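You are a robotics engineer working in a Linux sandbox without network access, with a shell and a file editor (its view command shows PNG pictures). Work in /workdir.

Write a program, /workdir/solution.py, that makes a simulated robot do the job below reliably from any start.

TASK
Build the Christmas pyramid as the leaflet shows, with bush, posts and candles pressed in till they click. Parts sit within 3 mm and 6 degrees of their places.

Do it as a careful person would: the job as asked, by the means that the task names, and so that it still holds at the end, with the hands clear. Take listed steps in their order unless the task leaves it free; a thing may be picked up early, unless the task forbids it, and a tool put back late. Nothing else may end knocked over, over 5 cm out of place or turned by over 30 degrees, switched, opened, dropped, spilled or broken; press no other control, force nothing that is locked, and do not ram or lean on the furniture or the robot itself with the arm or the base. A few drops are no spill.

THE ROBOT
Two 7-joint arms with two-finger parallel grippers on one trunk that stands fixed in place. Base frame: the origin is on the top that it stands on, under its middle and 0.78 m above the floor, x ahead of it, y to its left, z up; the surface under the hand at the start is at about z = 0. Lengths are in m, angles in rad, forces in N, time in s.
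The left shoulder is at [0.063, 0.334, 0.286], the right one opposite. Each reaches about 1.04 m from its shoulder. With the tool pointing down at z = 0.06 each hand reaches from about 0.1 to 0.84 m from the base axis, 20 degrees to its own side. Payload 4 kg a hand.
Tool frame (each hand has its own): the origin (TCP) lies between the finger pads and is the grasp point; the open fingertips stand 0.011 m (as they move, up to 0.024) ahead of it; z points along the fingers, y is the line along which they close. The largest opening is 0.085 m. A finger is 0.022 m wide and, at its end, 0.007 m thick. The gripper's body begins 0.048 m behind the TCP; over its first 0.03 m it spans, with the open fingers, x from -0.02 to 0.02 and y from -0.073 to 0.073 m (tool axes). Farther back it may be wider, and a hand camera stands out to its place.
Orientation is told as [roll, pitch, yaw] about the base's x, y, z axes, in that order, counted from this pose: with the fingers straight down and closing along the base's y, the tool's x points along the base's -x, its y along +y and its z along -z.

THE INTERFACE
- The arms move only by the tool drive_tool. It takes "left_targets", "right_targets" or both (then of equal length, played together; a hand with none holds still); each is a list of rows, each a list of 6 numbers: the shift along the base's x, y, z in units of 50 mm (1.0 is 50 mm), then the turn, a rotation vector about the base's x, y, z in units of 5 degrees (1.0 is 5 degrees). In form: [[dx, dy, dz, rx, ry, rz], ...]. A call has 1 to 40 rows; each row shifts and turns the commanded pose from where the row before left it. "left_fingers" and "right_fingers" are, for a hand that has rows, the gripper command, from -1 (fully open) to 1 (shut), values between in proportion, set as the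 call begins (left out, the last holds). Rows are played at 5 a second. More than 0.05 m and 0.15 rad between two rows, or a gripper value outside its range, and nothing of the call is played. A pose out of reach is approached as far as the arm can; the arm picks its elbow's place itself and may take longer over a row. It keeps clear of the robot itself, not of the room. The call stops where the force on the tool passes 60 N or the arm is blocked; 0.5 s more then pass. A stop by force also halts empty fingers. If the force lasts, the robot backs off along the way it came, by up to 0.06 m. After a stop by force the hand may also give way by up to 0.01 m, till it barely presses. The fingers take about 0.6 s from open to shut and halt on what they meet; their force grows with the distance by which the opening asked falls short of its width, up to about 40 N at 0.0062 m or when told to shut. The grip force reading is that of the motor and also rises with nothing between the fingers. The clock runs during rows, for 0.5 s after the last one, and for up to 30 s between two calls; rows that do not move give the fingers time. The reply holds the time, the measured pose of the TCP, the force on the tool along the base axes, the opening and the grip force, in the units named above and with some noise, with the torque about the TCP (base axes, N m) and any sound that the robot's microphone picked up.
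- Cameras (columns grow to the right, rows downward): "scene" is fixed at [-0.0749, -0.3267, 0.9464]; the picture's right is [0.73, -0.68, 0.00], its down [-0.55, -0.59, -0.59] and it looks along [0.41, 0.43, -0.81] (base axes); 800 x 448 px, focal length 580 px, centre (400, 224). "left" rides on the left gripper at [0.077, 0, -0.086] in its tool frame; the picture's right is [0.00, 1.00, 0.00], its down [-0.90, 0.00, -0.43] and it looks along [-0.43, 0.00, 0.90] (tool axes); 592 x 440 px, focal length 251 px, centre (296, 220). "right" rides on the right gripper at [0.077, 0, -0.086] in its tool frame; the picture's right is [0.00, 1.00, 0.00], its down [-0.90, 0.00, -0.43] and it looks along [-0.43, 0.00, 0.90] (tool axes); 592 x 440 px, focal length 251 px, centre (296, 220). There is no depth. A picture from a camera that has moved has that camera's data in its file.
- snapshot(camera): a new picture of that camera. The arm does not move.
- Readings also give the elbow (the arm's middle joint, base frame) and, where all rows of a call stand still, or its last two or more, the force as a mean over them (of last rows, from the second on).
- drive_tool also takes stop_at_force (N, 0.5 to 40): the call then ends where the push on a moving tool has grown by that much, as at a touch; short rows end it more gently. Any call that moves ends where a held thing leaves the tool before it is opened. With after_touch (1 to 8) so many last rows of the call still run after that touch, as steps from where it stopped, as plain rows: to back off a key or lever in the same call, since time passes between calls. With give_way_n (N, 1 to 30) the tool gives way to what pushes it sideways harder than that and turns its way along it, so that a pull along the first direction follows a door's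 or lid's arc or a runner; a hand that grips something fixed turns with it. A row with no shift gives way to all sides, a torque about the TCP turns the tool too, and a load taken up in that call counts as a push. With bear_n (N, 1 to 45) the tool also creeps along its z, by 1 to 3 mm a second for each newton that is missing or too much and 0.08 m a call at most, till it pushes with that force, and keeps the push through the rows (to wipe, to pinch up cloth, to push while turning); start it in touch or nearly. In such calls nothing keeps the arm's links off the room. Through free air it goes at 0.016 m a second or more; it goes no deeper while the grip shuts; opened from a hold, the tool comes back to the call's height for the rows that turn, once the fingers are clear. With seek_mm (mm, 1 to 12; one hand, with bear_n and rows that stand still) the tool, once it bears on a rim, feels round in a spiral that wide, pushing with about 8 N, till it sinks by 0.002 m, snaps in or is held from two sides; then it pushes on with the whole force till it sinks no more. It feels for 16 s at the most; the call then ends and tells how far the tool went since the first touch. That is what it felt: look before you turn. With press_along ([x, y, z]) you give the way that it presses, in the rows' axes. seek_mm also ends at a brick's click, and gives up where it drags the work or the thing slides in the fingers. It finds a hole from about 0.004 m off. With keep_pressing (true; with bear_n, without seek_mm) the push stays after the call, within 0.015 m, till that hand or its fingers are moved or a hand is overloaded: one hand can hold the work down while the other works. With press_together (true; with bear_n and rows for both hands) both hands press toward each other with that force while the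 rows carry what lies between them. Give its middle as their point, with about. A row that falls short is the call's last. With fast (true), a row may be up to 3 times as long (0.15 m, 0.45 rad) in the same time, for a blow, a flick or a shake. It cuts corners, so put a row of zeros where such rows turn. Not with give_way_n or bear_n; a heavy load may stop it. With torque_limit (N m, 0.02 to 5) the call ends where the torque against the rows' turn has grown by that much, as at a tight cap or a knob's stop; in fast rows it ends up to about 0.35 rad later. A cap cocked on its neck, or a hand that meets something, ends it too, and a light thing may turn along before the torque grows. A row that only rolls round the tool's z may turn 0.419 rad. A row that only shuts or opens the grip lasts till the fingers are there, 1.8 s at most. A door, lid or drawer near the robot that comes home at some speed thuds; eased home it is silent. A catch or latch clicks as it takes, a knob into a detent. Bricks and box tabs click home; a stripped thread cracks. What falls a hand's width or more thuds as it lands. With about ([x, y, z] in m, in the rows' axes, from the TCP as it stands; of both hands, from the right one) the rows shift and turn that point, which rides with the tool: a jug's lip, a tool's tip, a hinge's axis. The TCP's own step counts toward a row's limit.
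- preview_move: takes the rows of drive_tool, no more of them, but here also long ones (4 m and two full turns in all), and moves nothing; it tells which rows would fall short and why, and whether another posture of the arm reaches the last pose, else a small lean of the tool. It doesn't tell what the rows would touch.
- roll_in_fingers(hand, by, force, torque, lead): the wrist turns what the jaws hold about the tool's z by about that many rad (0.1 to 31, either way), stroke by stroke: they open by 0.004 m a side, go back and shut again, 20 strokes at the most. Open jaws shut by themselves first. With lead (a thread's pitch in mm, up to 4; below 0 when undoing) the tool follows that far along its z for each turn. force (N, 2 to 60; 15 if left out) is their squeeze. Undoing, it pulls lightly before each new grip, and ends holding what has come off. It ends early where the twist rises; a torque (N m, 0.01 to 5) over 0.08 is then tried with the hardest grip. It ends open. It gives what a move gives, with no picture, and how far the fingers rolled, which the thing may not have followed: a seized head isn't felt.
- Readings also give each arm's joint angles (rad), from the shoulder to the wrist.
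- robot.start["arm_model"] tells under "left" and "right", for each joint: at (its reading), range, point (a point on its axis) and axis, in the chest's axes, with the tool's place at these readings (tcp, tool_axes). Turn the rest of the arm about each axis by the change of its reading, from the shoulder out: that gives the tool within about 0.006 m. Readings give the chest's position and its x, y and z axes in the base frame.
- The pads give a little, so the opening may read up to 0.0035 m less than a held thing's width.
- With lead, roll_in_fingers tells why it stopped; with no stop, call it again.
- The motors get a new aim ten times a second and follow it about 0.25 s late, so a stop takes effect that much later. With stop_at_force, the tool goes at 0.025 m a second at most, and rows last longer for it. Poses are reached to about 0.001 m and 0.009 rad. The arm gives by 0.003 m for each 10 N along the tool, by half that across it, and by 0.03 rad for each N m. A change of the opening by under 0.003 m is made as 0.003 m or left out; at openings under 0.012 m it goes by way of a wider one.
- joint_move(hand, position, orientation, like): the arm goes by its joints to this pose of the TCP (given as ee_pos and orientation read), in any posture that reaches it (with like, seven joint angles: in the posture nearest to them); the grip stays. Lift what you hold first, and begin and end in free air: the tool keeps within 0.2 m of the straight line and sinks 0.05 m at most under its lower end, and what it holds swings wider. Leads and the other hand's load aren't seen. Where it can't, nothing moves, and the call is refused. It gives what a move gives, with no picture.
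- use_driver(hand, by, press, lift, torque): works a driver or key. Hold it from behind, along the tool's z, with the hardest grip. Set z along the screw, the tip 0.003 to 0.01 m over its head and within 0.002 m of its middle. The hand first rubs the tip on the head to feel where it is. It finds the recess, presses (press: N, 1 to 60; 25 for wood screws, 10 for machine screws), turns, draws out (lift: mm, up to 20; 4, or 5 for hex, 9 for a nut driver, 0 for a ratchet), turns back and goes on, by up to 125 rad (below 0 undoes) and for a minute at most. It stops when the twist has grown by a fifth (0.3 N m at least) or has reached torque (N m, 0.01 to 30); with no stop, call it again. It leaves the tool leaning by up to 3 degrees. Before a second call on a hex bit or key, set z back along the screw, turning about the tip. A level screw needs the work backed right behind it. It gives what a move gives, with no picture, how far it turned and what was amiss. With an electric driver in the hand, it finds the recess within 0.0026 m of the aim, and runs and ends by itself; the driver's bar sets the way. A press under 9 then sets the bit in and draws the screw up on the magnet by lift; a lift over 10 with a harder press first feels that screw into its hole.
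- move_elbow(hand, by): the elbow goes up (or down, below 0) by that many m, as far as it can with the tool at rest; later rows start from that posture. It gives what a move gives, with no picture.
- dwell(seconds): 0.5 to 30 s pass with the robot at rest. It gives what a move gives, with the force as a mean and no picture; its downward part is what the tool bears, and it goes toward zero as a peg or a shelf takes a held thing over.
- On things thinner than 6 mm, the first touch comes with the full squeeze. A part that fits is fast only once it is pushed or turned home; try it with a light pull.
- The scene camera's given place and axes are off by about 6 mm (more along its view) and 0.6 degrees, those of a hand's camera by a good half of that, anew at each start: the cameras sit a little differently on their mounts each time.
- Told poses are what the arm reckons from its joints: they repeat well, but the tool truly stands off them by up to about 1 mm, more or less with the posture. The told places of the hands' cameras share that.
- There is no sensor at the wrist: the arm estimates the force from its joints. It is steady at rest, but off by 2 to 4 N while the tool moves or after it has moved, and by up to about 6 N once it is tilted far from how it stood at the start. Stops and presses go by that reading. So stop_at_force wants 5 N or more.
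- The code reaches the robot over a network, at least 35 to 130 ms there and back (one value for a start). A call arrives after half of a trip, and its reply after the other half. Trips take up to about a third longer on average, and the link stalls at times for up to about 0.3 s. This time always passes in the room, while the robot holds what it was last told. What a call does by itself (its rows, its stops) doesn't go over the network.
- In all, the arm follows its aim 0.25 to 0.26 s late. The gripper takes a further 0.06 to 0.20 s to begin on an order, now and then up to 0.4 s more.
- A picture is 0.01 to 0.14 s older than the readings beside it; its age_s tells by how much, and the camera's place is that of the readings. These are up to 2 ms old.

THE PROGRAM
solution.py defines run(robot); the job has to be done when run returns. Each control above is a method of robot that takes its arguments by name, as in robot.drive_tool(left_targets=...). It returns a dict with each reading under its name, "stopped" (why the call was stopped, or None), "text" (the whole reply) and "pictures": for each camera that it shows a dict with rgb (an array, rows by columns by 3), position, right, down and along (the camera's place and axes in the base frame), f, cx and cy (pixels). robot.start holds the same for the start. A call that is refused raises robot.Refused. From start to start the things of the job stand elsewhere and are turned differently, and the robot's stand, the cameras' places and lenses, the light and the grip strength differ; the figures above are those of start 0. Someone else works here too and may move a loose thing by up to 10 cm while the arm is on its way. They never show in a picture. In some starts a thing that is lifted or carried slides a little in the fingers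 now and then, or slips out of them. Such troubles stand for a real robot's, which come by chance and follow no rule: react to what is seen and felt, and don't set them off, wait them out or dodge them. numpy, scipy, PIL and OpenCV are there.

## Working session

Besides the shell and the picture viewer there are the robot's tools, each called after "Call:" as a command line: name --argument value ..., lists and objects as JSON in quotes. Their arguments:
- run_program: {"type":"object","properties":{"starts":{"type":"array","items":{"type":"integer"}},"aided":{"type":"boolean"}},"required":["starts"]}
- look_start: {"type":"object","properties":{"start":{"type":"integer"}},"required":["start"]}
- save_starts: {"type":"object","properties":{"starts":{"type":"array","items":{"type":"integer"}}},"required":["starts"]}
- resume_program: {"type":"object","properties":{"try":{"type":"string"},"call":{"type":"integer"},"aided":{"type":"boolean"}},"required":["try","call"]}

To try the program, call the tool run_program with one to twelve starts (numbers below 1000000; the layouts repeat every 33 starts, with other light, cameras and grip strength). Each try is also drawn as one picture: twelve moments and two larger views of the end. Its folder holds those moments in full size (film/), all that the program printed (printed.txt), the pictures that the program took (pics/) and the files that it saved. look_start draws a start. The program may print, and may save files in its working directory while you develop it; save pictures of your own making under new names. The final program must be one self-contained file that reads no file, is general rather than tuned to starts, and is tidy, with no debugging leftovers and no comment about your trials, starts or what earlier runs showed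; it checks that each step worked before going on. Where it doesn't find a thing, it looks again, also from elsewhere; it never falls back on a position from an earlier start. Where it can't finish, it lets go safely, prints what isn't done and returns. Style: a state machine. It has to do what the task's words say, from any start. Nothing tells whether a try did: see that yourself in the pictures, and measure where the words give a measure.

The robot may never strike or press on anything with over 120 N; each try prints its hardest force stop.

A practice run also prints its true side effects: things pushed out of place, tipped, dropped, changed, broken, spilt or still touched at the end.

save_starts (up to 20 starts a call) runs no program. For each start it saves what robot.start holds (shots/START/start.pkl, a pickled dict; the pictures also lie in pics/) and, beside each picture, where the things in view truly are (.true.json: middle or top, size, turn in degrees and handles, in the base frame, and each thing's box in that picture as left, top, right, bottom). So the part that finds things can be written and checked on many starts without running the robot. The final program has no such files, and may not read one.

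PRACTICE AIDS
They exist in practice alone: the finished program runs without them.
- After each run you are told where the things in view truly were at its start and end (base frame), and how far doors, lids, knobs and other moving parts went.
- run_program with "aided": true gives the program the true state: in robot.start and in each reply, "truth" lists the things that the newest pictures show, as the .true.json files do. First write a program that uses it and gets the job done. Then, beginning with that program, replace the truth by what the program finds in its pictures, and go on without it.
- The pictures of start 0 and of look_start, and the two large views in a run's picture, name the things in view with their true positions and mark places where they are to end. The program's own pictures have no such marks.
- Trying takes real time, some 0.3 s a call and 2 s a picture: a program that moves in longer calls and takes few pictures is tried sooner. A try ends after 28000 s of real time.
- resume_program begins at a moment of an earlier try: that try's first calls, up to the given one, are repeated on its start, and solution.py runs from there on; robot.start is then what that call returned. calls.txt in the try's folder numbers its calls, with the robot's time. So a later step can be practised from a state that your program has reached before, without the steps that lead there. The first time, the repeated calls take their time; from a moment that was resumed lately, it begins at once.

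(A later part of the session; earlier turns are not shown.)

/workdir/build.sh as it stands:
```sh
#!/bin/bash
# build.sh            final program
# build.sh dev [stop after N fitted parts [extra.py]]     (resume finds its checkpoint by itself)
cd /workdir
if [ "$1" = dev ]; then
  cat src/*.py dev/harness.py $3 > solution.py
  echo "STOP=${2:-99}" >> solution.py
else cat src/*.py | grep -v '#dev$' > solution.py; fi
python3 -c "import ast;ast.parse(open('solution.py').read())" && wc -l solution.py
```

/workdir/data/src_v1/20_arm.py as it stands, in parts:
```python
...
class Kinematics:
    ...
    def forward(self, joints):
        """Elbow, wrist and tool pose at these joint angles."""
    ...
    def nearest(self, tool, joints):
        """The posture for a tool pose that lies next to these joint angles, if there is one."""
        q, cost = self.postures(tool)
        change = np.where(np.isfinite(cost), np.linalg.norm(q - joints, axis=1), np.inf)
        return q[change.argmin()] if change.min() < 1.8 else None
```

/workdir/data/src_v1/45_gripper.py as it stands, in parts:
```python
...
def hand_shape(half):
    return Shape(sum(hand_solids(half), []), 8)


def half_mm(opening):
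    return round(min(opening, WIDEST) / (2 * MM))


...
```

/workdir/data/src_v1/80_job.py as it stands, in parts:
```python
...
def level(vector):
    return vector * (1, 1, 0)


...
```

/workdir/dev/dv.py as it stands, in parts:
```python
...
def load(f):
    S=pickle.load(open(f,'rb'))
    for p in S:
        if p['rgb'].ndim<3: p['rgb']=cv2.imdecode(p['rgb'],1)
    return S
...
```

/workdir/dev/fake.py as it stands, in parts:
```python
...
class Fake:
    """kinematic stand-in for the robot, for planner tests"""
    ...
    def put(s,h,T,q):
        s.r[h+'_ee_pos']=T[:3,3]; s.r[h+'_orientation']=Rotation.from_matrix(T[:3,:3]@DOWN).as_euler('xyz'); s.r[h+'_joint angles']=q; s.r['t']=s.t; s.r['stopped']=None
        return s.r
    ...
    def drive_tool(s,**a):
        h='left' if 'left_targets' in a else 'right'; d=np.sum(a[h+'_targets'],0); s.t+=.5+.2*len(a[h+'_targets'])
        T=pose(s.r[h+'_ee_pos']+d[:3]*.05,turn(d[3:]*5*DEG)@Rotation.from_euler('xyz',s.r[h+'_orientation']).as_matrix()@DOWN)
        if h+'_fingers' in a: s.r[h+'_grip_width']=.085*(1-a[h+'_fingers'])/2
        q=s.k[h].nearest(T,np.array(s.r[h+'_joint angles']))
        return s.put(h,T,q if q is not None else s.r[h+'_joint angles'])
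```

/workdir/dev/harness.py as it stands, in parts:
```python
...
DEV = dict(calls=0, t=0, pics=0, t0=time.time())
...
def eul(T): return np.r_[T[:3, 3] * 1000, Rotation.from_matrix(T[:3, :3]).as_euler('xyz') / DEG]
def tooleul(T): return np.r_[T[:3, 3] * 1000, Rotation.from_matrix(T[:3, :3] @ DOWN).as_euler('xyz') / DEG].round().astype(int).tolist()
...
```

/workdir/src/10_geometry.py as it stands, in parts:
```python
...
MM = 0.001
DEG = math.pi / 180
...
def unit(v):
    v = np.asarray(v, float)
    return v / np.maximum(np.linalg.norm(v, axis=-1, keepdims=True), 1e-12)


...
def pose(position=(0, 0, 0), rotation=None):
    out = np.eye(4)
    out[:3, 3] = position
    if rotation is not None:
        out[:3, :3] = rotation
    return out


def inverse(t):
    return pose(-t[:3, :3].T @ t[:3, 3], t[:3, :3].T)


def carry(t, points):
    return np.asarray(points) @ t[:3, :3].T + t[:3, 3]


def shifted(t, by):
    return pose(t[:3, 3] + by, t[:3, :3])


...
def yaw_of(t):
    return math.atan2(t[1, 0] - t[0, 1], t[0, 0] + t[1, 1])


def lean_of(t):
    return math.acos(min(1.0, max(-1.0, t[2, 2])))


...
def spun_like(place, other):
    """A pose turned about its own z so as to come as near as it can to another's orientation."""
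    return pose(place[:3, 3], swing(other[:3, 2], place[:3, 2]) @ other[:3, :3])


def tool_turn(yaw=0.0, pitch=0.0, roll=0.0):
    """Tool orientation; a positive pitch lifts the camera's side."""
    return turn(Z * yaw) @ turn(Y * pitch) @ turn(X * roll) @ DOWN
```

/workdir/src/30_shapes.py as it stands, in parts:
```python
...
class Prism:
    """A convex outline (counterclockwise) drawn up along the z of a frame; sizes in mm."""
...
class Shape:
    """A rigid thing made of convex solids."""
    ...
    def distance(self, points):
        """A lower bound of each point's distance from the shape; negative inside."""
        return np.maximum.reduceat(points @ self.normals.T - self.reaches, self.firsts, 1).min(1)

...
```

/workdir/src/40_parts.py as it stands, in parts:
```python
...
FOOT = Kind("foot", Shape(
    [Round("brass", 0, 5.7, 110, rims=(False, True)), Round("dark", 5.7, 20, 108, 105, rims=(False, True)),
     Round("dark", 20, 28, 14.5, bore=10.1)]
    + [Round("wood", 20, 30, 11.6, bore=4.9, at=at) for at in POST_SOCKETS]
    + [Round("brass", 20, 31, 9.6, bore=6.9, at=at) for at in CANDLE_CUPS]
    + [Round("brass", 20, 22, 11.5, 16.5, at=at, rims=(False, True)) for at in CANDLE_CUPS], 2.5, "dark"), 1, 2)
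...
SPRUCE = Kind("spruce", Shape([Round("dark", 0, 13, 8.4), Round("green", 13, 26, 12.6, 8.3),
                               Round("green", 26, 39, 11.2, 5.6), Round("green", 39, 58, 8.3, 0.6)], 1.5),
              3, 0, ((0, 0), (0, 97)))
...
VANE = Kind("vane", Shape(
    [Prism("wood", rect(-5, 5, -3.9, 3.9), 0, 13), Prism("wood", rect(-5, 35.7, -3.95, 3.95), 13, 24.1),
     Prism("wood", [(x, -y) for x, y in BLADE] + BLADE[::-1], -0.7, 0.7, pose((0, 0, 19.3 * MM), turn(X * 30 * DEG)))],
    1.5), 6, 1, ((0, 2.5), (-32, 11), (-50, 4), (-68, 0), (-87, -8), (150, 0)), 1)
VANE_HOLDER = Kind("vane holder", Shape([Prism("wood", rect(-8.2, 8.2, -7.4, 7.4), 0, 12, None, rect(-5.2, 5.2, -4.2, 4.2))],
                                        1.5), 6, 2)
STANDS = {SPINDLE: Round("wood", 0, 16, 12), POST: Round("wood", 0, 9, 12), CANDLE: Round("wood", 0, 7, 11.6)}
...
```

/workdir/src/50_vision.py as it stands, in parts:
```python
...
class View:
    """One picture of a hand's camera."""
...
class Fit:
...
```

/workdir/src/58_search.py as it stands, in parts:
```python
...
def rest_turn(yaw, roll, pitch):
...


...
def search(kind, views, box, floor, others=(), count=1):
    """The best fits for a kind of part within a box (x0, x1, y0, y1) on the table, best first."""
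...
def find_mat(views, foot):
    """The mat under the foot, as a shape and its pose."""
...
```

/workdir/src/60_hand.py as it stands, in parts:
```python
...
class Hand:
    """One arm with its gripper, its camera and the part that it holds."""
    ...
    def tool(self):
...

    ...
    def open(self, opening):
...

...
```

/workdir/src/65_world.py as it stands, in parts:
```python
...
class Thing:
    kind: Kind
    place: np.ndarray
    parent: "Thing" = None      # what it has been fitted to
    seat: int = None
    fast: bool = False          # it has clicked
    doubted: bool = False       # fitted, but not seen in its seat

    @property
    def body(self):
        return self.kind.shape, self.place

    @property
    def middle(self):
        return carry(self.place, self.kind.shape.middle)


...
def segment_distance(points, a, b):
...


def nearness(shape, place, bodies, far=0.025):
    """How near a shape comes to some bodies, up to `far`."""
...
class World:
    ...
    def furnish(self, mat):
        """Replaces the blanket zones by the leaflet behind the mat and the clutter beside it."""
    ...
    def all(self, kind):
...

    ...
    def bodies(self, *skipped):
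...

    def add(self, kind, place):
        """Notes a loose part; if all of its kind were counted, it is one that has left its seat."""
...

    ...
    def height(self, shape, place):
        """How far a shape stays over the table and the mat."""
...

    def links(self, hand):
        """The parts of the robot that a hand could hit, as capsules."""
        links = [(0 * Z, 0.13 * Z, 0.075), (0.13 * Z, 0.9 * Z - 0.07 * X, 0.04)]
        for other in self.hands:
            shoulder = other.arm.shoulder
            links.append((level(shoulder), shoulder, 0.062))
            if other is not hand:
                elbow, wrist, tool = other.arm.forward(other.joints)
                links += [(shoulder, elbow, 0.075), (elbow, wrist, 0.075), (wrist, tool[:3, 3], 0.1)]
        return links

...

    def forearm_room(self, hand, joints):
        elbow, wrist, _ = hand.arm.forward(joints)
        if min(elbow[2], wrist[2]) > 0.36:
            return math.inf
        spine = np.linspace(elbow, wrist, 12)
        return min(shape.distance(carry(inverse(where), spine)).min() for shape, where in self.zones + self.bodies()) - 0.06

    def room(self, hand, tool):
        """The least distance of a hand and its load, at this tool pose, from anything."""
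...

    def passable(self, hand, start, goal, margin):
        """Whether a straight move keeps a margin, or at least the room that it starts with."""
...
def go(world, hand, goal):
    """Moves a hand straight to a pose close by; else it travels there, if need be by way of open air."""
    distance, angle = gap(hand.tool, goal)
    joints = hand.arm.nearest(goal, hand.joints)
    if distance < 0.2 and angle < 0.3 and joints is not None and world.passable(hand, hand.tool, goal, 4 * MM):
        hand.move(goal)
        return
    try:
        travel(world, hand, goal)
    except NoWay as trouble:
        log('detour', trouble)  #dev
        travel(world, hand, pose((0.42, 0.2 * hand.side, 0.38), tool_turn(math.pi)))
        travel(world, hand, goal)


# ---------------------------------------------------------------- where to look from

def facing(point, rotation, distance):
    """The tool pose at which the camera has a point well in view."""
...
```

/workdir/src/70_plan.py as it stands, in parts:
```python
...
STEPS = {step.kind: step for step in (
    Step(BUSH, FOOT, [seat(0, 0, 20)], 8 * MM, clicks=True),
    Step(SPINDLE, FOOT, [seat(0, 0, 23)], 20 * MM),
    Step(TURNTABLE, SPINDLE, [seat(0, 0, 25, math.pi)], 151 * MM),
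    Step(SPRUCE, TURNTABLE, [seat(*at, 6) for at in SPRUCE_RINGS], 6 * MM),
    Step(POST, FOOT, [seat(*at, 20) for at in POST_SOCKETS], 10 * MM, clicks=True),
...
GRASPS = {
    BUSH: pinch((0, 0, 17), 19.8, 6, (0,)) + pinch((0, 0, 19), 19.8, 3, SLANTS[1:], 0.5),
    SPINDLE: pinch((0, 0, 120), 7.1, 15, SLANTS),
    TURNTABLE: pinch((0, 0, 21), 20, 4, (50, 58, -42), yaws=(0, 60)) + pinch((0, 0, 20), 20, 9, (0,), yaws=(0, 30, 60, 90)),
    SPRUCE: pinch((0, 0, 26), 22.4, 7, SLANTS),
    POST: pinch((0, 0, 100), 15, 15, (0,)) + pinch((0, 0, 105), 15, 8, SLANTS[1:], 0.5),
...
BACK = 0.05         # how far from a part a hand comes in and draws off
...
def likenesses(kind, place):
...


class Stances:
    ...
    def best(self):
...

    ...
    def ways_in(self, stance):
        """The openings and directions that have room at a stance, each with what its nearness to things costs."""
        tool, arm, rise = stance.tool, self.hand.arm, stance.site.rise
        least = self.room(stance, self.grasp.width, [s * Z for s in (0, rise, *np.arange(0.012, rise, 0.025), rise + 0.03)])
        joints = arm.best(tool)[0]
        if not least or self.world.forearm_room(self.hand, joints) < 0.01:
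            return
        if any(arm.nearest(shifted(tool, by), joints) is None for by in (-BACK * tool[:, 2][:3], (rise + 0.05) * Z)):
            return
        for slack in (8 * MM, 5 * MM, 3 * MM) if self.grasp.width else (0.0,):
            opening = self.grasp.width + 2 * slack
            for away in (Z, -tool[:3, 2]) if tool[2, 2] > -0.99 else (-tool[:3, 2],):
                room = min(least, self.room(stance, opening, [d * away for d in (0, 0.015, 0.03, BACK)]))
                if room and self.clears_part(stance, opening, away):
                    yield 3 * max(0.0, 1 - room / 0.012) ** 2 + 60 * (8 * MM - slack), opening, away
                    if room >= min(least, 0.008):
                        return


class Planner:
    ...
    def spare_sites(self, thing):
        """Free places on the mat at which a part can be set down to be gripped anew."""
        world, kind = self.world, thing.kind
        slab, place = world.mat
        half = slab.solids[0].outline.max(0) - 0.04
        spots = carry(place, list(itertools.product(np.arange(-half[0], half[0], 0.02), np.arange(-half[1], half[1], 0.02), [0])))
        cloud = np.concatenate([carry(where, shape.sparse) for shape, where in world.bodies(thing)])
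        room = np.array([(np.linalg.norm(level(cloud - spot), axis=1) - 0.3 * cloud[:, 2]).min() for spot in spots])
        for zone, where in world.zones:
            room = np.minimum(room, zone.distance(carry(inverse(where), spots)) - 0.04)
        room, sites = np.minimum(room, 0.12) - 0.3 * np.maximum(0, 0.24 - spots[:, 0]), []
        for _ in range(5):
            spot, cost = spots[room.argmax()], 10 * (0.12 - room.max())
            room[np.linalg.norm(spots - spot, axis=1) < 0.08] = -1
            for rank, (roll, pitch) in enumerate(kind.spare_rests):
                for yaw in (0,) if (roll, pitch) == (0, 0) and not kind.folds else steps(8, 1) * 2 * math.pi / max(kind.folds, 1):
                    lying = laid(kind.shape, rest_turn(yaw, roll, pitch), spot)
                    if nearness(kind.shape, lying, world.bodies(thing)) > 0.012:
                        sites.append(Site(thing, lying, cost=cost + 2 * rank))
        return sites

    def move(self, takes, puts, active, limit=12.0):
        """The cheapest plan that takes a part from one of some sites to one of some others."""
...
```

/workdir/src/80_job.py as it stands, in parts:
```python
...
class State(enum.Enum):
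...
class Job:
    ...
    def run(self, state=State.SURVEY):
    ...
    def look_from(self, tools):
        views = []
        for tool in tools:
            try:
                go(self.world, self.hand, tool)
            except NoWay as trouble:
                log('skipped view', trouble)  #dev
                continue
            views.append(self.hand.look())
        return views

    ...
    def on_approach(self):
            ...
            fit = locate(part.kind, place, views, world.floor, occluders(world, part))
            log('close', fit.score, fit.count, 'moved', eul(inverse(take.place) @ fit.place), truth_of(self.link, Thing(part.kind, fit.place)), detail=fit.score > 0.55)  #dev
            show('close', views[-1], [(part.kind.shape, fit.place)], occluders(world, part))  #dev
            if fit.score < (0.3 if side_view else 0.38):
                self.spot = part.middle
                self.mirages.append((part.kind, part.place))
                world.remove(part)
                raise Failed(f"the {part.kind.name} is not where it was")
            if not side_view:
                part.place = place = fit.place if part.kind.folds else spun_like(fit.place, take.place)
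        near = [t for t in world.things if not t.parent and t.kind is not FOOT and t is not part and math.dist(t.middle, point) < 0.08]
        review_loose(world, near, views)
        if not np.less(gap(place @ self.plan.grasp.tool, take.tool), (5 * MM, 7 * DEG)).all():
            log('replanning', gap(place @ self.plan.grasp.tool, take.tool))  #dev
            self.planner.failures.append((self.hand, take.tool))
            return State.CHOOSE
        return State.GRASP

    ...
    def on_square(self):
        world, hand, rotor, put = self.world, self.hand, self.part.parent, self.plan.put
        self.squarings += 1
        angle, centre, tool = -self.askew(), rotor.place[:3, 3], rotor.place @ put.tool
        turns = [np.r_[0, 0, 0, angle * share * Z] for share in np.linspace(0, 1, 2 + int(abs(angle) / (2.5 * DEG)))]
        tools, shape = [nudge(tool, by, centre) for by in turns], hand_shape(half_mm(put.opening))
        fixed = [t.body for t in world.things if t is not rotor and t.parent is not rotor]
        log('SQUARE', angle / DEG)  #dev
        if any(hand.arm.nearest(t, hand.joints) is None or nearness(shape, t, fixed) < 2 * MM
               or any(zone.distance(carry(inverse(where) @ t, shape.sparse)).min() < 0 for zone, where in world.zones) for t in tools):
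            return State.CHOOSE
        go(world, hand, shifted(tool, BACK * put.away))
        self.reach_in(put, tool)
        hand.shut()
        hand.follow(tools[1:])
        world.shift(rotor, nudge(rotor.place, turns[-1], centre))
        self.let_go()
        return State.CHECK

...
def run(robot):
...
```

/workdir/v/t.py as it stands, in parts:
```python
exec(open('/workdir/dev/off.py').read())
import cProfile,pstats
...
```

```bash
cd /workdir && cat dev/tsearch.py dev/dv.py; python3 - <<'EOF'
p='/workdir/src/80_job.py'; s=open(p).read()
s=s.replace("""            if not side_view:
                part.place = place = fit.place if part.kind.folds else spun_like(fit.place, take.place)
""","""            if fit.score > 0.5 or not side_view:
                part.place = place = fit.place if part.kind.folds else spun_like(fit.place, take.place)
""")
open(p,'w').write(s)
EOF
python3 -c "
import json
d=json.load(open('shots/5/pics/000_scene.true.json')); print(d.keys()); 
for t in list(d.values())[-1][:4]: print(t)"
```

```text
exec(open('/workdir/dev/dv.py').read())
ims=[]
for s in map(int,sys.argv[1:]):
    S=load(f'data/survey_{s}.pkl'); M={h:Mount() for h in HANDS}
    for h,e in pickle.load(open(f'data/mount_{s}.pkl','rb')).items(): M[h].error=e
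    A=[View(p,M[p['hand']],p['width']) for p in S]; V=[v for v,p in zip(A,S) if p['tag']=='s']
    tr={(t['name'],tuple(t['centre'])):t for p in S for t in p['truth']}
    t0=time.time(); f=search(FOOT,V,(.2,.55,-.3,.3),lambda p:.009); F=f[0].place
    print(s,'foot',eul(F),[round(x.score,2) for x in f[:3]],round(time.time()-t0,1))
    for h in HANDS:
        M[h].cast[:2]=np.median(np.concatenate([tones(v.lookup(v.rgb,v.project(carry(F,.04*circle(40)+.02*Z)))) for v,p in zip(A,S) if p['tag']=='c' and p['hand']==h]),0)[:2]-(.365,.27)
    slab,mp=find_mat(V,F); c=carry(mp,slab.solids[0].outline); print('mat',c.min(0)-F[:3,3],c.max(0)-F[:3,3],eul(mp)[5])
    floor=lambda p: mp[2,3] if slab.distance(carry(inverse(mp),[[p[0],p[1],0]]))[0]<0 else 0.
    others=[(FOOT.shape,F)]
    for K in (TURNTABLE,HUB,BEAM,POST,SPINDLE,CANDLE,SPRUCE,VANE,BUSH,VANE_HOLDER):
        t0=time.time(); f=search(stood(K) if K in STANDS else K,V,(.03,.62,F[1,3]-.5,F[1,3]+.55),floor,others,K.count)
        T=[(np.array(c),t['tilt']) for (n,c),t in tr.items() if KN[n] is K]; o=[]
        for x in f[:K.count+2]:
            m=carry(x.place,K.shape.middle); d=min([(np.linalg.norm(m-c),t) for c,t in T],default=(0,0))
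            o.append(f'{x.score:.2f}/{d[0]*1000:.0f}'+(f'/t{lean_of(x.place)/DEG:.0f}:{d[1]}' if d[0]<.03 and max(d[1],lean_of(x.place)/DEG)>4 else ''))
        print(' ',K.name,' '.join(o[:K.count]),'|',' '.join(o[K.count:]),f'{time.time()-t0:.1f}s')
        others+=[(K.shape,x.place) for x in f[:K.count] if x.score>.4]
    ims+=[overlay(V[i],others) for i in (3,5,8)]
mont(ims[:6],3)
import glob,pickle,sys,time
for f in sorted(glob.glob('/workdir/src/[1-8]*.py')): exec(compile(open(f).read(),f,'exec'))
np.set_printoptions(precision=3,suppress=True,linewidth=170)
def load(f):
    S=pickle.load(open(f,'rb'))
    for p in S:
        if p['rgb'].ndim<3: p['rgb']=cv2.imdecode(p['rgb'],1)
    return S
def told(p): return pose(p['position'],np.array([p['right'],p['down'],p['along']]).T)
def mont(ims,cols,out='/workdir/v/a.jpg'):
    ims=list(ims)
    while len(ims)%cols: ims.append(ims[0]*0)
    cv2.imwrite(out,np.vstack([np.hstack(ims[i:i+cols]) for i in range(0,len(ims),cols)])[...,::-1])
def label(im,t): cv2.putText(im,str(t),(3,14),0,0.5,(255,255,0),1); return im
def crop(p,c,half,size=440):
    T=inverse(told(p)); q=carry(T,c); u=p['cx']+p['f']*q[0]/q[2]; v=p['cy']+p['f']*q[1]/q[2]; s=size/(2*half*p['f']/q[2])
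    return cv2.warpAffine(p['rgb'],np.array([[s,0,size/2-s*u],[0,s,size/2-s*v]]),(size,size),flags=cv2.INTER_CUBIC)
KN={'pyramid foot':FOOT,'steel spindle':SPINDLE,'white turntable':TURNTABLE,'turned spruce':SPRUCE,'cross beam':BEAM,'red hub':HUB,'wooden vane':VANE,'brass bush':BUSH,'turned post':POST,'pyramid candle':CANDLE}
def overlay(v,items,im=None,col=(0,255,255),s=1,org=(0,0)):
    im=v.rgb.copy() if im is None else im
    for sh,T in items:
        for q in (v.project(carry(T,v.contour(sh,T)[0]))-org)*s:
            cv2.circle(im,tuple((q*8).round().astype(int)),6,col,-1,cv2.LINE_AA,3)
    return im
def zoom(v,items,c,half,size=300):
    uv=v.project(c); s=size/(2*half*v.focal/carry(inverse(v.camera),c)[2]); org=uv-size/2/s
    im=cv2.warpAffine(v.rgb,np.array([[s,0,-s*org[0]],[0,s,-s*org[1]]]),(size,size),flags=cv2.INTER_CUBIC)
    return overlay(v,items,im,s=s,org=org)
def eul(T): return np.r_[T[:3,3]*1000,Rotation.from_matrix(T[:3,:3]).as_euler('xyz')/DEG].round(1)
dict_keys(['time_s', 'things'])
{'name': 'pyramid foot', 'centre': [0.36, 0.12, 0.025], 'size': [0.22, 0.22, 0.031], 'yaw': -90.0, 'tilt': 0, 'foot_top_z': [0.009, 0.04], 'box': [388, 160, 512, 279]}
{'name': 'steel spindle', 'centre': [0.47, -0.13, 0.097], 'size': [0.018, 0.018, 0.176], 'yaw': -90.0, 'tilt': 0, 'foot_top_z': [0.009, 0.185], 'box': [599, 172, 637, 212]}
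{'name': 'white turntable', 'centre': [0.195, -0.115, 0.023], 'size': [0.104, 0.104, 0.028], 'yaw': -35.0, 'tilt': 0, 'foot_top_z': [0.009, 0.037], 'box': [519, 322, 582, 385]}
{'name': 'turned spruce', 'centre': [0.402, -0.032, 0.038], 'size': [0.026, 0.026, 0.058], 'yaw': -90.0, 'tilt': 0, 'foot_top_z': [0.009, 0.067], 'box': [532, 215, 547, 231]}
```

```bash
cd /workdir && cat > dev/dry.py <<'EOF'
# dry run of the state machine with perfect (stubbed) perception: python3 dev/dry.py survey:2 | 014_start7:ck
exec(open('/workdir/dev/off.py').read())
VERB='-v' in sys.argv
def log(*a,detail=False):
    if a[0] in ('PLAN','FAILED','REPLAN','detour','skipped view','SQUARE','replanning') and (VERB or a[0]!='PLAN' or a[4] is None or a[6]+a[7]>5): print('%.0f'%time.process_time(),' '.join(map(fmt,a))[:170])
def show(*a,**k): pass
def checkpoint(*a): pass
def from_survey(s):
    f=Fake(s); job=Job(f); cache=f'/workdir/data/world_{s}.pkl'
    if not os.path.exists(cache):
        S=pickle.load(open(f'/workdir/data/survey_{s}.pkl','rb')); H={h.name:h for h in job.hands}
        for h,e in pickle.load(open(f'/workdir/data/mount_{s}.pkl','rb')).items(): H[h].mount.error=e
        for p in S:
            if p['rgb'].ndim<3: p['rgb']=cv2.imdecode(p['rgb'],1)
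        V=[View(p,H[p['hand']].mount,None,p['width']) for p in S if p['tag']=='s']
        F=min(likenesses(FOOT,search(FOOT,V,(.2,.55,-.3,.3),lambda p:.009)[0].place),key=lambda p:abs(yaw_of(p)))
        w=job.world; w.add(FOOT,F); w.furnish(find_mat(V,F)); find_missing(w,V,(0.03,0.62,F[1,3]-.55,F[1,3]+.6),[])
        dump_world(w,cache)
    load_world(job.world,cache); return f,job
def dump_world(w,cache): pickle.dump(([(t.kind.name,t.place) for t in w.things],[(sh.solids[0].__dict__,p) for sh,p in w.stands],w.mat[0].solids[0].outline,w.mat[1]),open(cache,'wb'))
def load_world(w,cache):
    things,stands,outline,mp=pickle.load(open(cache,'rb')); K={k.name:k for k in [FOOT,VANE_HOLDER,*STEPS]}
    w.things=[Thing(K[n],p) for n,p in things]
    w.stands=[(Shape([next(r for r in STANDS.values() if r.z1==d['z1'])]),p) for d,p in stands]
    w.furnish((Shape([Prism('mat',outline[:,:2]/MM,-20,0)],50),mp))
def dry(f,job):
    global locate,review_loose,track_foot,track_spindle,track_rotor,in_seat,fit_grip,review_fitted,find_missing
    saved=find_missing
    class V:
        def __init__(s,t): s.tool=t
    Hand.look=lambda s:V(s.tool)
    locate=lambda kind,start,*a:Fit(start,.8,200)
    review_loose=track_foot=review_fitted=lambda *a:None
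    track_spindle=track_rotor=in_seat=lambda *a:True
    find_missing=lambda *a:[]
    fit_grip=lambda w,h,v,g,p:(Fit(v.tool@g,.8,100),False)
    def shut(s): f.r[s.name+'_grip_width']=job.link.readings[s.name+'_grip_width']=job.plan.grasp.width if job.stance else 0
    Hand.shut=shut
    sink=Hand.sink
    def sink2(s,d,way,force=4):
        if force>10: s.link.clicked=True
        else: sink(s,d,way,force)
    Hand.sink=sink2
    for h in job.hands:
        h.mount.known=True; T=pose((0.30,0.63*h.side,0.33),tool_turn(math.pi+0.5*h.side)); f.put(h.name,T,h.arm.best(T)[0])
    job.link.readings.update(f.r); job.hand=job.hands[1]; t0=time.process_time()
    job.run(State.CHOOSE); print('sim %.0f cpu %.0f calls %d'%(f.t,time.process_time()-t0,DEV['calls']))
if __name__=='__main__': dry(*from_survey(int(sys.argv[1])))
EOF
./build.sh dev; python3 dev/dry.py 2 -v 2>&1 | tail -40
```

```text
2242 solution.py
92 REPLAN None 3.00 (446 -379 43 -34 21 -119)
92 detour the right hand has no clear way
set_down: the right hand has no clear way
92 FAILED SET_DOWN the right hand has no clear way
92 REPLAN None 3.01 (312 241 43 -34 21 -164)
92 detour the right hand has no clear way
set_down: the right hand has no clear way
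92 FAILED SET_DOWN the right hand has no clear way
92 REPLAN None 3.01 (428 -369 43 -34 21 -74)
92 detour the right hand has no clear way
set_down: the right hand has no clear way
92 FAILED SET_DOWN the right hand has no clear way
93 REPLAN None 3.05 (408 -374 43 -34 21 -29)
93 detour the right hand has no clear way
set_down: the right hand has no clear way
93 FAILED SET_DOWN the right hand has no clear way
93 REPLAN None 3.10 (302 222 43 -34 21 151)
93 detour the right hand has no clear way
set_down: the right hand has no clear way
93 FAILED SET_DOWN the right hand has no clear way
93 REPLAN None 3.11 (397 -393 43 -34 21 16)
93 detour the right hand has no clear way
set_down: the right hand has no clear way
93 FAILED SET_DOWN the right hand has no clear way
93 REPLAN None 3.21 (442 -418 43 -34 21 151)
93 detour the right hand has no clear way
set_down: the right hand has no clear way
93 FAILED SET_DOWN the right hand has no clear way
94 REPLAN None 3.96 (452 -399 43 -34 21 -164)
94 detour the right hand has no clear way
set_down: the right hand has no clear way
94 FAILED SET_DOWN the right hand has no clear way
94 REPLAN None 4.44 (228 171 43 -34 21 -74)
94 detour the right hand has no clear way
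set_down: the right hand has no clear way
94 FAILED SET_DOWN the right hand has no clear way
94 detour the right hand has no clear way
finish: the right hand has no clear way
not done: vane, vane, vane, vane
sim 795 cpu 55 calls 644
```

```bash
cd /workdir && python3 dev/dry.py 2 -v 2>&1 | head -32
```

```text
5 PLAN bush right seat 0 cost 0.19 1.84 grasp (0 0 35 0 0 0) take (338 92 44 0 0 161) 36 put (361 -80 64 0 0 165) 36
6 PLAN spindle right seat 0 cost 0.07 0.02 grasp (0 0 129 0 0 0) take (470 -330 138 0 0 99) 23 put (361 -80 161 0 0 165) 23
8 PLAN turntable right seat None cost 1.46 1.10 grasp (17 0 32 0 58 0) take (255 -423 41 0 58 88) 36 put (207 -259 40 0 58 82) 36
8 PLAN turntable right seat 0 cost 0.53 1.62 grasp (15 0 34 0 50 0) take (207 -261 42 0 50 82) 36 put (368 -93 90 0 50 -60) 36
16 PLAN spruce right seat 0 cost 0.08 1.47 grasp (4 0 43 0 12 0) take (404 -339 53 0 12 -62) 38 put (382 -113 105 0 12 -30) 38
24 PLAN spruce right seat 1 cost 0.60 0.82 grasp (-7 0 41 0 -25 0) take (400 -278 51 0 -25 -62) 38 put (381 -42 104 0 -25 -105) 38
31 PLAN spruce right seat 2 cost 0.86 0.79 grasp (-7 0 41 0 -25 0) take (396 -229 50 0 -25 -30) 38 put (318 -78 104 0 -25 -15) 38
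32 PLAN post right seat 1 cost 0.09 0.07 grasp (0 0 109 0 0 0) take (471 -210 119 0 0 -135) 31 put (361 -148 138 0 0 -120) 31
33 PLAN post right seat 0 cost 0.04 0.08 grasp (0 0 109 0 0 0) take (471 -270 119 0 0 -133) 31 put (361 -12 138 0 0 -60) 31
33 PLAN beam right seat 0 cost 1.67 0.18 grasp (0 0 27 0 0 0) take (149 -84 34 -4 5 138) 42 put (361 -80 187 0 0 -90) 42
35 PLAN candle right seat 2 cost 0.07 0.10 grasp (-4 0 66 0 -12 0) take (339 -307 75 0 -12 -137) 29 put (289 -23 94 0 -12 -45) 29
36 PLAN candle right seat 3 cost 0.11 0.13 grasp (-4 0 66 0 -12 0) take (340 -243 75 0 -12 -152) 29 put (288 -133 94 0 -12 -15) 29
37 PLAN candle right seat 1 cost 0.15 0.09 grasp (4 0 66 0 12 0) take (337 -378 75 0 12 -75) 29 put (433 -137 94 0 12 -45) 29
38 PLAN candle right seat 0 cost 0.12 0.05 grasp (4 0 66 0 12 0) take (337 -443 75 0 12 -75) 29 put (434 -28 94 0 12 -30) 29
38 PLAN hub right seat 0 cost 0.04 0.63 grasp (0 0 45 0 0 0) take (403 80 54 0 0 -9) 33 put (361 -80 229 0 0 0) 33
40 PLAN vane right seat 0 cost 0.06 1.03 grasp (14 0 41 0 0 0) take (222 152 48 -2 2 -1) 24 put (395 -80 231 0 0 0) 24
41 PLAN vane right seat 4 cost 0.10 1.22 grasp (14 0 41 0 0 0) take (223 217 49 -1 3 0) 24 put (344 -110 231 0 0 -120) 24
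43 PLAN vane right seat 2 cost 0.11 0.96 grasp (19 0 41 0 12 0) take (249 360 39 -2 11 -122) 24 put (342 -47 231 0 12 120) 24
43 detour the right hand has no clear way
43 skipped view the right hand has no clear way
43 detour the right hand has no clear way
43 skipped view the right hand has no clear way
align: no view of the vane's seat
43 FAILED ALIGN no view of the vane's seat
43 REPLAN 2 0.89 (342 -47 231 0 12 120)
44 detour the right hand has no clear way
44 skipped view the right hand has no clear way
44 detour the right hand has no clear way
44 skipped view the right hand has no clear way
44 detour the right hand has no clear way
44 skipped view the right hand has no clear way
align: no view of the vane's seat
```

```bash
cd /workdir && cat > v/d1.py <<'EOF'
__name__='x'
exec(open('/workdir/dev/dry.py').read())
f,job=from_survey(2)
_t=travel
def travel(world,hand,goal):
    try: _t(world,hand,goal)
    except NoWay:
        print('from',tooleul(hand.tool),hand.joints,'to',tooleul(goal),hand.arm.best(goal))
        for tool,like in ((hand.tool,hand.joints),(goal,hand.arm.best(goal)[0])):
            for rise in (0,.03,.06,.1,.15,.21,.28):
                r=shifted(tool,rise*Z); q=hand.arm.nearest(r,like); sh=hand_shape(half_mm(hand.opening)); pts=carry(r,sh.sparse)
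                print(rise,q,world.room(hand,r)*1000,world.passable(hand,tool,r,.001),np.array([segment_distance(pts,a,b).min()-rr for a,b,rr in world.links(hand)]),q is not None and world.forearm_room(hand,q))
        raise SystemExit
dry(f,job)
EOF
python3 v/d1.py | tail -16
```

```text
Traceback (most recent call last):
  File "/workdir/v/d1.py", line 2, in <module>
    exec(open('/workdir/dev/dry.py').read())
    ~~~~^^^^^^^^^^^^^^^^^^^^^^^^^^^^^^^^^^^^
  File "<string>", line 2, in <module>
  File "<string>", line 4, in <module>
  File "solution.py", line 981, in <module>
    @dataclass(eq=False)
     ~~~~~~~~~^^^^^^^^^^
AttributeError: 'NoneType' object has no attribute '__dict__'. Did you mean: '__dir__'?
```

```bash
cd /workdir && sed -i 's/parent: "Thing" = None      # what it/parent: object = None       # the thing that it/' src/65_world.py && ./build.sh dev && python3 v/d1.py | tail -16
```

```text
2242 solution.py
8 PLAN turntable right seat None cost 1.46 1.10 grasp (17 0 32 0 58 0) take (255 -423 41 0 58 88) 36 put (207 -259 40 0 58 82) 36
from [249, 360, 64, -2, 11, -122] [ 1.32  1.06 -0.    0.92  0.04  0.97 -0.32] to [278, 17, 275, 0, 12, 120] (array([ 1.14,  0.36, -0.  ,  1.55,  0.17,  1.36, -2.24]), 0.003025105074164619)
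0 [ 1.32  1.06 -0.    0.92  0.04  0.97 -0.32] 16.572331806015224 True [0.28 0.29 0.05 0.02 0.21 0.14 0.54] inf
0.03 [ 1.32  1.03 -0.    0.89  0.04  1.03 -0.32] 19.168426595967542 True [0.29 0.29 0.06 0.02 0.19 0.12 0.54] inf
0.06 [ 1.32  1.    0.    0.85  0.03  1.1  -0.32] 17.851702286866626 True [0.3  0.29 0.07 0.02 0.16 0.11 0.55] inf
0.1 [ 1.32  0.97  0.    0.78  0.03  1.2  -0.31] 15.97901779770272 True [0.3  0.29 0.07 0.02 0.12 0.1  0.56] inf
0.15 [ 1.32  0.95 -0.    0.67  0.03  1.33 -0.31] 13.721904665879304 True [0.32 0.3  0.07 0.01 0.08 0.09 0.57] inf
0.21 [ 1.32  0.96 -0.    0.44  0.03  1.54 -0.3 ] 12.057351368081296 True [0.35 0.3  0.08 0.01 0.04 0.09 0.58] inf
0.28 None 10.348235268691205 True [0.38 0.3  0.11 0.01 0.01 0.09 0.59] False
0 [ 1.14  0.36 -0.    1.55  0.17  1.36 -2.24] 25.0 True [0.21 0.19 0.25 0.19 0.22 0.39 0.3 ] inf
0.03 [ 1.14  0.34 -0.    1.48  0.17  1.45 -2.22] 25.0 True [0.23 0.19 0.26 0.2  0.21 0.39 0.3 ] inf
0.06 [ 1.14  0.32 -0.    1.4   0.17  1.54 -2.2 ] 25.0 True [0.25 0.19 0.26 0.2  0.21 0.39 0.31] inf
0.1 [ 1.14  0.31 -0.    1.29  0.17  1.66 -2.18] 25.0 True [0.27 0.2  0.28 0.2  0.2  0.4  0.32] inf
0.15 [ 1.14  0.32 -0.    1.12  0.18  1.82 -2.15] 25.0 True [0.3  0.2  0.3  0.21 0.21 0.41 0.35] inf
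0.21 None 25.0 True [0.35 0.21 0.34 0.22 0.22 0.42 0.37] False
0.28 None 25.0 True [0.4  0.21 0.38 0.24 0.24 0.43 0.4 ] False
```

```bash
cd /workdir && python3 - <<'EOF'
p='/workdir/src/65_world.py'; s=open(p).read()
i=s.index('    def links(self, hand):'); j=s.index('    def forearm_room')
s=s[:i]+'''    def robot_room(self, shape, place, hand):
        """How near a shape comes to the trunk and the other arm, which are taken as ample capsules."""
        links = [(0 * Z, 0.13 * Z, 0.075), (0.13 * Z, 0.9 * Z - 0.07 * X, 0.045)]
        for other in self.hands:
            shoulder = other.arm.shoulder
            links.append((level(shoulder), shoulder, 0.062))
            if other is not hand:
                elbow, wrist, tool = other.arm.forward(other.joints)
                links += [(shoulder, elbow, 0.08), (elbow, wrist, 0.08), (wrist, tool[:3, 3], 0.11)]
        points = carry(place, shape.sparse)
        return min(segment_distance(points, a, b).min() - radius for a, b, radius in links)

    def zone_room(self, points):
        return np.min([zone.distance(carry(inverse(where), points)) for zone, where in self.zones], 0)

    def clearance(self, shape, place, hand, skipped=None):
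        """How near a shape comes to the things and the zones; negative too where it touches the robot."""
        robot = self.robot_room(shape, place, hand)
        if robot < 0:
            return robot
        return min(nearness(shape, place, self.bodies(skipped)), self.zone_room(carry(place, shape.sparse)).min())

'''+s[j:]
s=s.replace('''        log('detour', trouble)  #dev
        travel(world, hand, pose((0.42, 0.2 * hand.side, 0.38), tool_turn(math.pi)))
''','''        log('detour', trouble)  #dev
        via = pose((0.42, 0.2 * hand.side, 0.38), tool_turn(math.pi))
        for way in (Z, unit(level(via[:3, 3] - hand.tool[:3, 3]))):
            freer = shifted(hand.tool, 0.07 * way)
            if hand.arm.nearest(freer, hand.joints) is not None and world.passable(hand, hand.tool, freer, 4 * MM):
                hand.move(freer)
        travel(world, hand, via)
''')
open(p,'w').write(s)
p='/workdir/src/70_plan.py'; s=open(p).read()
s=s.replace('''        for zone, where in world.zones:
            room = np.minimum(room, zone.distance(carry(inverse(where), spots)) - 0.04)
        room, sites = np.minimum(room, 0.12) - 0.3 * np.maximum(0, 0.24 - spots[:, 0]), []
''','''        room = np.minimum(room, np.minimum(world.zone_room(spots) - 0.04, 0.12)) - 0.3 * np.maximum(0, 0.24 - spots[:, 0])
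        sites = []
''')
s=s.replace('''        for slack in (8 * MM, 5 * MM, 3 * MM) if''','''        robot = min(self.world.robot_room(hand_shape(20), shifted(tool, up * Z), self.hand) for up in (0, 0.1))
        if robot < 4 * MM:
            return
        for slack in (8 * MM, 5 * MM, 3 * MM) if''')
s=s.replace('''                    yield 3 * max(0.0, 1 - room / 0.012) ** 2 + 60 * (8 * MM - slack), opening, away
''','''                    cost = 3 * max(0.0, 1 - room / 0.012) ** 2 + 1.5 * max(0.0, 1 - robot / 0.05) + 60 * (8 * MM - slack)
                    yield cost, opening, away
''')
s=s.replace("-BACK * tool[:, 2][:3]","-BACK * tool[:3, 2]")
open(p,'w').write(s)
p='/workdir/src/80_job.py'; s=open(p).read()
s=s.replace('''               or any(zone.distance(carry(inverse(where) @ t, shape.sparse)).min() < 0 for zone, where in world.zones) for t in tools):''','''               or world.zone_room(carry(t, shape.sparse)).min() < 0 for t in tools):''')
open(p,'w').write(s)
EOF
./build.sh dev; (for s in 2 5 11; do echo == $s; python3 dev/dry.py $s 2>&1 | head -14; done > v/o1.txt &  for s in 18 25 29; do echo == $s; python3 dev/dry.py $s 2>&1 | head -14; done > v/o2.txt; wait); cat v/o1.txt v/o2.txt
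```

```text
2254 solution.py
== 2
9 PLAN turntable right seat None cost 1.46 1.10 grasp (17 0 32 0 58 0) take (255 -423 41 0 58 88) 36 put (207 -259 40 0 58 82) 36
no way to take a vane to its place
no way to take a vane to its place
no way to take a vane to its place
no way to take a vane to its place
no way to take a vane to its place
not done: vane
sim 723 cpu 49 calls 426
== 5
no way to take a spruce to its place
no way to take a spruce to its place
no way to take a spruce to its place
no way to take a spruce to its place
no way to take a spruce to its place
not done: spruce, post, post, beam, candle, candle, candle, candle, hub, vane, vane, vane, vane, vane, vane
sim 273 cpu 24 calls 147
== 11
54 PLAN turntable right seat None cost 0.27 0.75 grasp (0 0 35 0 0 90) take (485 -390 44 0 0 125) 30 put (247 112 42 0 0 -158) 30
no way to take a vane to its place
no way to take a vane to its place
no way to take a vane to its place
no way to take a vane to its place
no way to take a vane to its place
not done: vane, vane
sim 688 cpu 63 calls 418
== 18
47 detour the right hand has no clear way
74 PLAN beam left seat None cost 1.35 0.67 grasp (-5 0 29 0 -12 0) take (145 -53 37 -16 -9 103) 42 put (209 45 38 0 -12 -169) 42
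91 PLAN vane right seat None cost 1.09 0.65 grasp (10 0 38 0 -12 0) take (431 360 32 -33 -1 109) 18 put (500 245 44 -31 1 -151) 24
92 detour the right hand has no clear way
no way to take a vane to its place
no way to take a vane to its place
no way to take a vane to its place
no way to take a vane to its place
no way to take a vane to its place
not done: vane
sim 751 cpu 58 calls 441
== 25
no way to take a vane to its place
no way to take a vane to its place
no way to take a vane to its place
no way to take a vane to its place
no way to take a vane to its place
not done: vane, vane
sim 686 cpu 51 calls 399
== 29
74 PLAN vane left seat None cost 0.35 0.44 grasp (10 0 38 0 -12 0) take (397 572 32 -29 -1 -9) 24 put (239 -74 44 -31 1 -151) 24
75 detour the left hand has no clear way
no way to take a vane to its place
no way to take a vane to its place
no way to take a vane to its place
no way to take a vane to its place
no way to take a vane to its place
not done: vane
sim 750 cpu 47 calls 440
```

```bash
cd /workdir && cat > v/d2.py <<'EOF'
__name__='x'
exec(open('/workdir/dev/dry.py').read())
for s in (2,5,11,18,25,29):
    f,job=from_survey(s); w=job.world
    for t in w.all(VANE)+w.all(SPRUCE):
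        if lean_of(t.place)>6*DEG:
            hs=[]
            for g in GRASPS[t.kind]:
                T=[p@g.tool for p in likenesses(t.kind,t.place)]
                hs.append(max([min(w.height(hand_shape(half_mm(g.width+d)),x) for d in (0,.006)) for x in T if x[2,2]<-.35],default=-.1))
            k=np.argsort(hs)[::-1][:3]
            print(s,t.kind.name,eul(t.place).round().astype(int),'low %.1f'%(w.height(*t.body)*1000),'near %.0f'%(1000*nearness(*t.body,w.bodies(t))),[(round(hs[i]*1000,1),tooleul(GRASPS[t.kind][i].tool)[3:]) for i in k])
EOF
python3 v/d2.py | sed 's/np.float64//g; s/, / /g'
```

```text
2 vane [ 335  421    1  -56   -3 -108] low -2.5 near 25 [((0.2) [90 0 0]) ((0.2) [-90 0 180]) ((-0.5) [90 0 12])]
5 vane [ 218  605    3  -33   10 -140] low 0.2 near 25 [((7.1) [0 -12 0]) ((7.1) [0 12 180]) ((5.4) [0 0 180])]
5 vane [525 376   1  -6   7  99] low -0.2 near 25 [((5.0) [0 -40 0]) ((5.0) [0 40 180]) ((4.8) [0 -25 0])]
5 spruce [ 526 -193   15  139   81  139] low 0.8 near 25 [((-2.6) [0 55 0]) ((-2.6) [0 -55 0]) ((-3.2) [0 -40 0])]
11 vane [242 408   3 -32  10 118] low 0.3 near -1 [((7.2) [0 -12 0]) ((7.2) [0 12 180]) ((5.5) [0 0 180])]
11 vane [381 396   5 -85  -9 -28] low 0.5 near 25 [((4.9) [90 0 12]) ((4.9) [-90 0 -168]) ((3.7) [-90 0 180])]
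18 vane [244 392   2 -31  10 -43] low -0.9 near 25 [((6.5) [0 -12 0]) ((6.5) [0 12 180]) ((4.7) [0 0 180])]
18 vane [133 171   0 -47   5  75] low -3.1 near 25 [((-0.5) [0 -12 0]) ((-0.5) [0 12 180]) ((-0.7) [0 0 180])]
18 vane [455 350   2 -33   9 102] low -1.4 near 25 [((5.3) [0 -12 0]) ((5.3) [0 12 180]) ((3.7) [0 0 180])]
25 vane [204 148  12  -4   5   1] low 1.5 near -3 [((15.8) [0 0 0]) ((15.8) [0 0 180]) ((15.6) [0 12 180])]
25 vane [ 200  401    2  -33    5 -121] low -1.9 near 1 [((6.0) [0 0 0]) ((6.0) [0 0 180]) ((5.9) [0 12 180])]
25 vane [290 410  -3 -48   3 -66] low -5.7 near 25 [((-3.3) [0 0 0]) ((-3.3) [0 0 180]) ((-3.5) [0 12 180])]
25 vane [141 217   3 -30  -4 -13] low 0.8 near 25 [((1.6) [0 40 180]) ((1.6) [0 -40 0]) ((1.4) [0 25 180])]
29 vane [378 558   1 -30   9 -15] low -2.1 near 25 [((5.6) [0 -12 0]) ((5.6) [0 12 180]) ((4.1) [0 0 180])]
29 vane [203 480  11  -4   4   1] low 0.5 near 25 [((15.1) [0 0 0]) ((15.1) [0 0 180]) ((14.5) [0 12 180])]
29 vane [ 259  593    2  -33    9 -166] low -0.4 near 25 [((6.2) [0 -12 0]) ((6.2) [0 12 180]) ((4.7) [0 0 180])]
29 vane [ 533  492    2  -85   -9 -121] low -2.4 near 25 [((1.8) [90 0 12]) ((1.8) [-90 0 -168]) ((0.8) [-90 0 180])]
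```

```bash
cd /workdir && cat > v/d3.py <<'EOF'
exec(open('/workdir/dev/off.py').read())
import json,collections
P=VANE.shape.skin; com=np.array([35,0,17.3])*MM
for roll in range(-180,180,8):
    best=min(((rest_turn(0,roll,p)@com)[2]-(P@rest_turn(0,roll,p)[2]).min(),p) for p in np.arange(-25,25,.5))
    print(roll,'%.1f/%d'%(best[0]*1000,best[1]),end='  ')
print()
T=collections.Counter()
for s in range(33):
    d={}
    for c in ('scene','left','right'):
        for t in json.load(open(f'shots/{s}/pics/000_{c}.true.json'))['things']: d[t['name'],tuple(t['centre'])]=t
    print(s,[(n[-5:],t['tilt']) for (n,c),t in d.items() if t['tilt']>8], end='; ')
EOF
python3 v/d3.py | sed "s/'//g; s/, / /g; s/ vane //g"
```

```text
-180 9.6/-4  -172 10.9/-5  -164 12.0/-6  -156 12.8/-7  -148 13.4/-8  -140 13.6/-8  -132 13.7/-9  -124 13.6/-9  -116 13.0/-9  -108 12.5/-9  -100 11.8/-9  -92 11.0/-9  -84 10.8/-7  -76 11.1/-4  -68 11.5/-1  -60 11.5/1  -52 11.5/4  -44 11.4/7  -36 11.1/9  -28 11.4/10  -20 12.4/9  -12 13.4/8  -4 14.0/6  4 15.0/5  12 16.0/3  20 16.7/2  28 17.0/0  36 17.1/-1  44 16.9/-2  52 16.5/-4  60 15.5/-5  68 14.6/-6  76 13.1/-7  84 11.5/-8  92 10.6/-8  100 10.2/-7  108 10.0/-6  116 9.6/-4  124 8.8/-2  132 8.1/0  140 7.7/0  148 7.9/0  156 7.8/0  164 7.7/0  172 8.7/-2  
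0 [(33) (24) (33)]; 1 [(33) (33)]; 2 [(56)]; 3 [(33) (33)]; 4 [(33)]; 5 [(pruce 97) (33)]; 6 [(pruce 97) (33) (33)]; 7 [(33)]; 8 [(33) (24)]; 9 [(31) (33)]; 10 [(33)]; 11 [(33) (87)]; 12 [(33)]; 13 [(33) (33) (33)]; 14 [(11)]; 15 [(33) (33)]; 16 [(41) (33)]; 17 [(33)]; 18 [( beam 17) (33) (49) (33)]; 19 [(33) (46) (24)]; 20 [(33)]; 21 [(33) (33)]; 22 [(table 10) (31) (31)]; 23 [(33)]; 24 [( beam 9) (31) (33) (31)]; 25 [( beam 10) (31) (29) (49)]; 26 [(31) (87)]; 27 [( beam 9) (31) (87)]; 28 [(9) (33)]; 29 [(33) (87) (33)]; 30 [(33) (33)]; 31 [(33)]; 32 [(pruce 97) (33)]; 
```

```bash
cd /workdir && cat > v/d4.py <<'EOF'
__name__='x'
exec(open('/workdir/dev/dry.py').read())
import collections
def why(w,hand,g,t,place):
    tool=place@g.tool
    if tool[2,2]>-.35: return 'slant'
    sh=hand_shape(half_mm(g.width+.006))
    if min(w.height(hand_shape(half_mm(g.width)),tool),w.height(sh,tool))<.0012: return 'table'
    if hand.arm.best(tool)[1]>8: return 'ik'
    if w.robot_room(sh,tool,hand)<.004: return 'robot'
    if w.zone_room(carry(tool,sh.sparse)).min()<.0015: return 'zone'
    for o in w.things:
        if o is not t and o.kind is not VANE and nearness(sh,tool,[o.body])<.0015: return o.kind.name
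    return 'ok'
for s in (2,5,11,18,25,29):
    f,job=from_survey(s); w=job.world
    for h in job.hands:
        T=pose((0.30,0.63*h.side,0.33),tool_turn(math.pi+0.5*h.side)); f.put(h.name,T,h.arm.best(T)[0])
    job.link.readings.update(f.r)
    for t in w.all(VANE)+w.all(SPRUCE):
        if lean_of(t.place)>6*DEG:
            t.place=shifted(t.place,-w.height(*t.body)*Z)
            print(s,t.kind.name,eul(t.place).round().astype(int),[dict(collections.Counter(x for g in GRASPS[t.kind] for p in likenesses(t.kind,t.place) if (x:=why(w,h,g,t,p)) not in('slant',))) for h in job.hands])
EOF
python3 v/d4.py | sed "s/'//g; s/, / /g"
```

```text
2 vane [ 335  421    4  -56   -3 -108] [{table: 30 ik: 4} {table: 30 ik: 4}]
5 vane [ 218  605    3  -33   10 -140] [{ik: 10 ok: 10 table: 14} {ik: 18 table: 14 robot: 2}]
5 vane [525 376   1  -6   7  99] [{ok: 20 zone: 4} {ik: 22 zone: 2}]
5 spruce [ 526 -193   14  139   81  139] [{table: 28} {table: 28}]
11 vane [242 408   3 -32  10 118] [{ik: 20 table: 14} {robot: 12 ik: 6 table: 14 vane holder: 2}]
11 vane [381 396   5 -85  -9 -28] [{ok: 6 table: 4} {ik: 6 table: 4}]
18 vane [244 392   3 -31  10 -43] [{ok: 20 table: 14} {ik: 20 table: 14}]
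18 vane [133 171   3 -47   5  75] [{table: 30 ik: 4} {table: 30 robot: 3 ok: 1}]
18 vane [455 350   3 -33   9 102] [{ik: 12 table: 14 ok: 8} {ok: 14 ik: 6 table: 14}]
25 vane [204 148  11  -4   5   1] [{ok: 14 ik: 10} {ok: 24}]
25 vane [ 200  401    4  -33    5 -121] [{ok: 25 table: 8 robot: 1} {ok: 14 ik: 12 table: 8}]
25 vane [290 410   3 -48   3 -66] [{table: 30 ok: 4} {table: 30 ik: 4}]
25 vane [141 217   2 -30  -4 -13] [{table: 34} {table: 34}]
29 vane [378 558   3 -30   9 -15] [{ok: 20 table: 14} {ik: 20 table: 14}]
29 vane [203 480  10  -4   4   1] [{ok: 14 ik: 10} {ik: 24}]
29 vane [ 259  593    3  -33    9 -166] [{ik: 10 ok: 10 table: 14} {ik: 14 robot: 6 table: 14}]
29 vane [ 533  492    5  -85   -9 -121] [{ok: 6 table: 4} {ik: 6 table: 4}]
```

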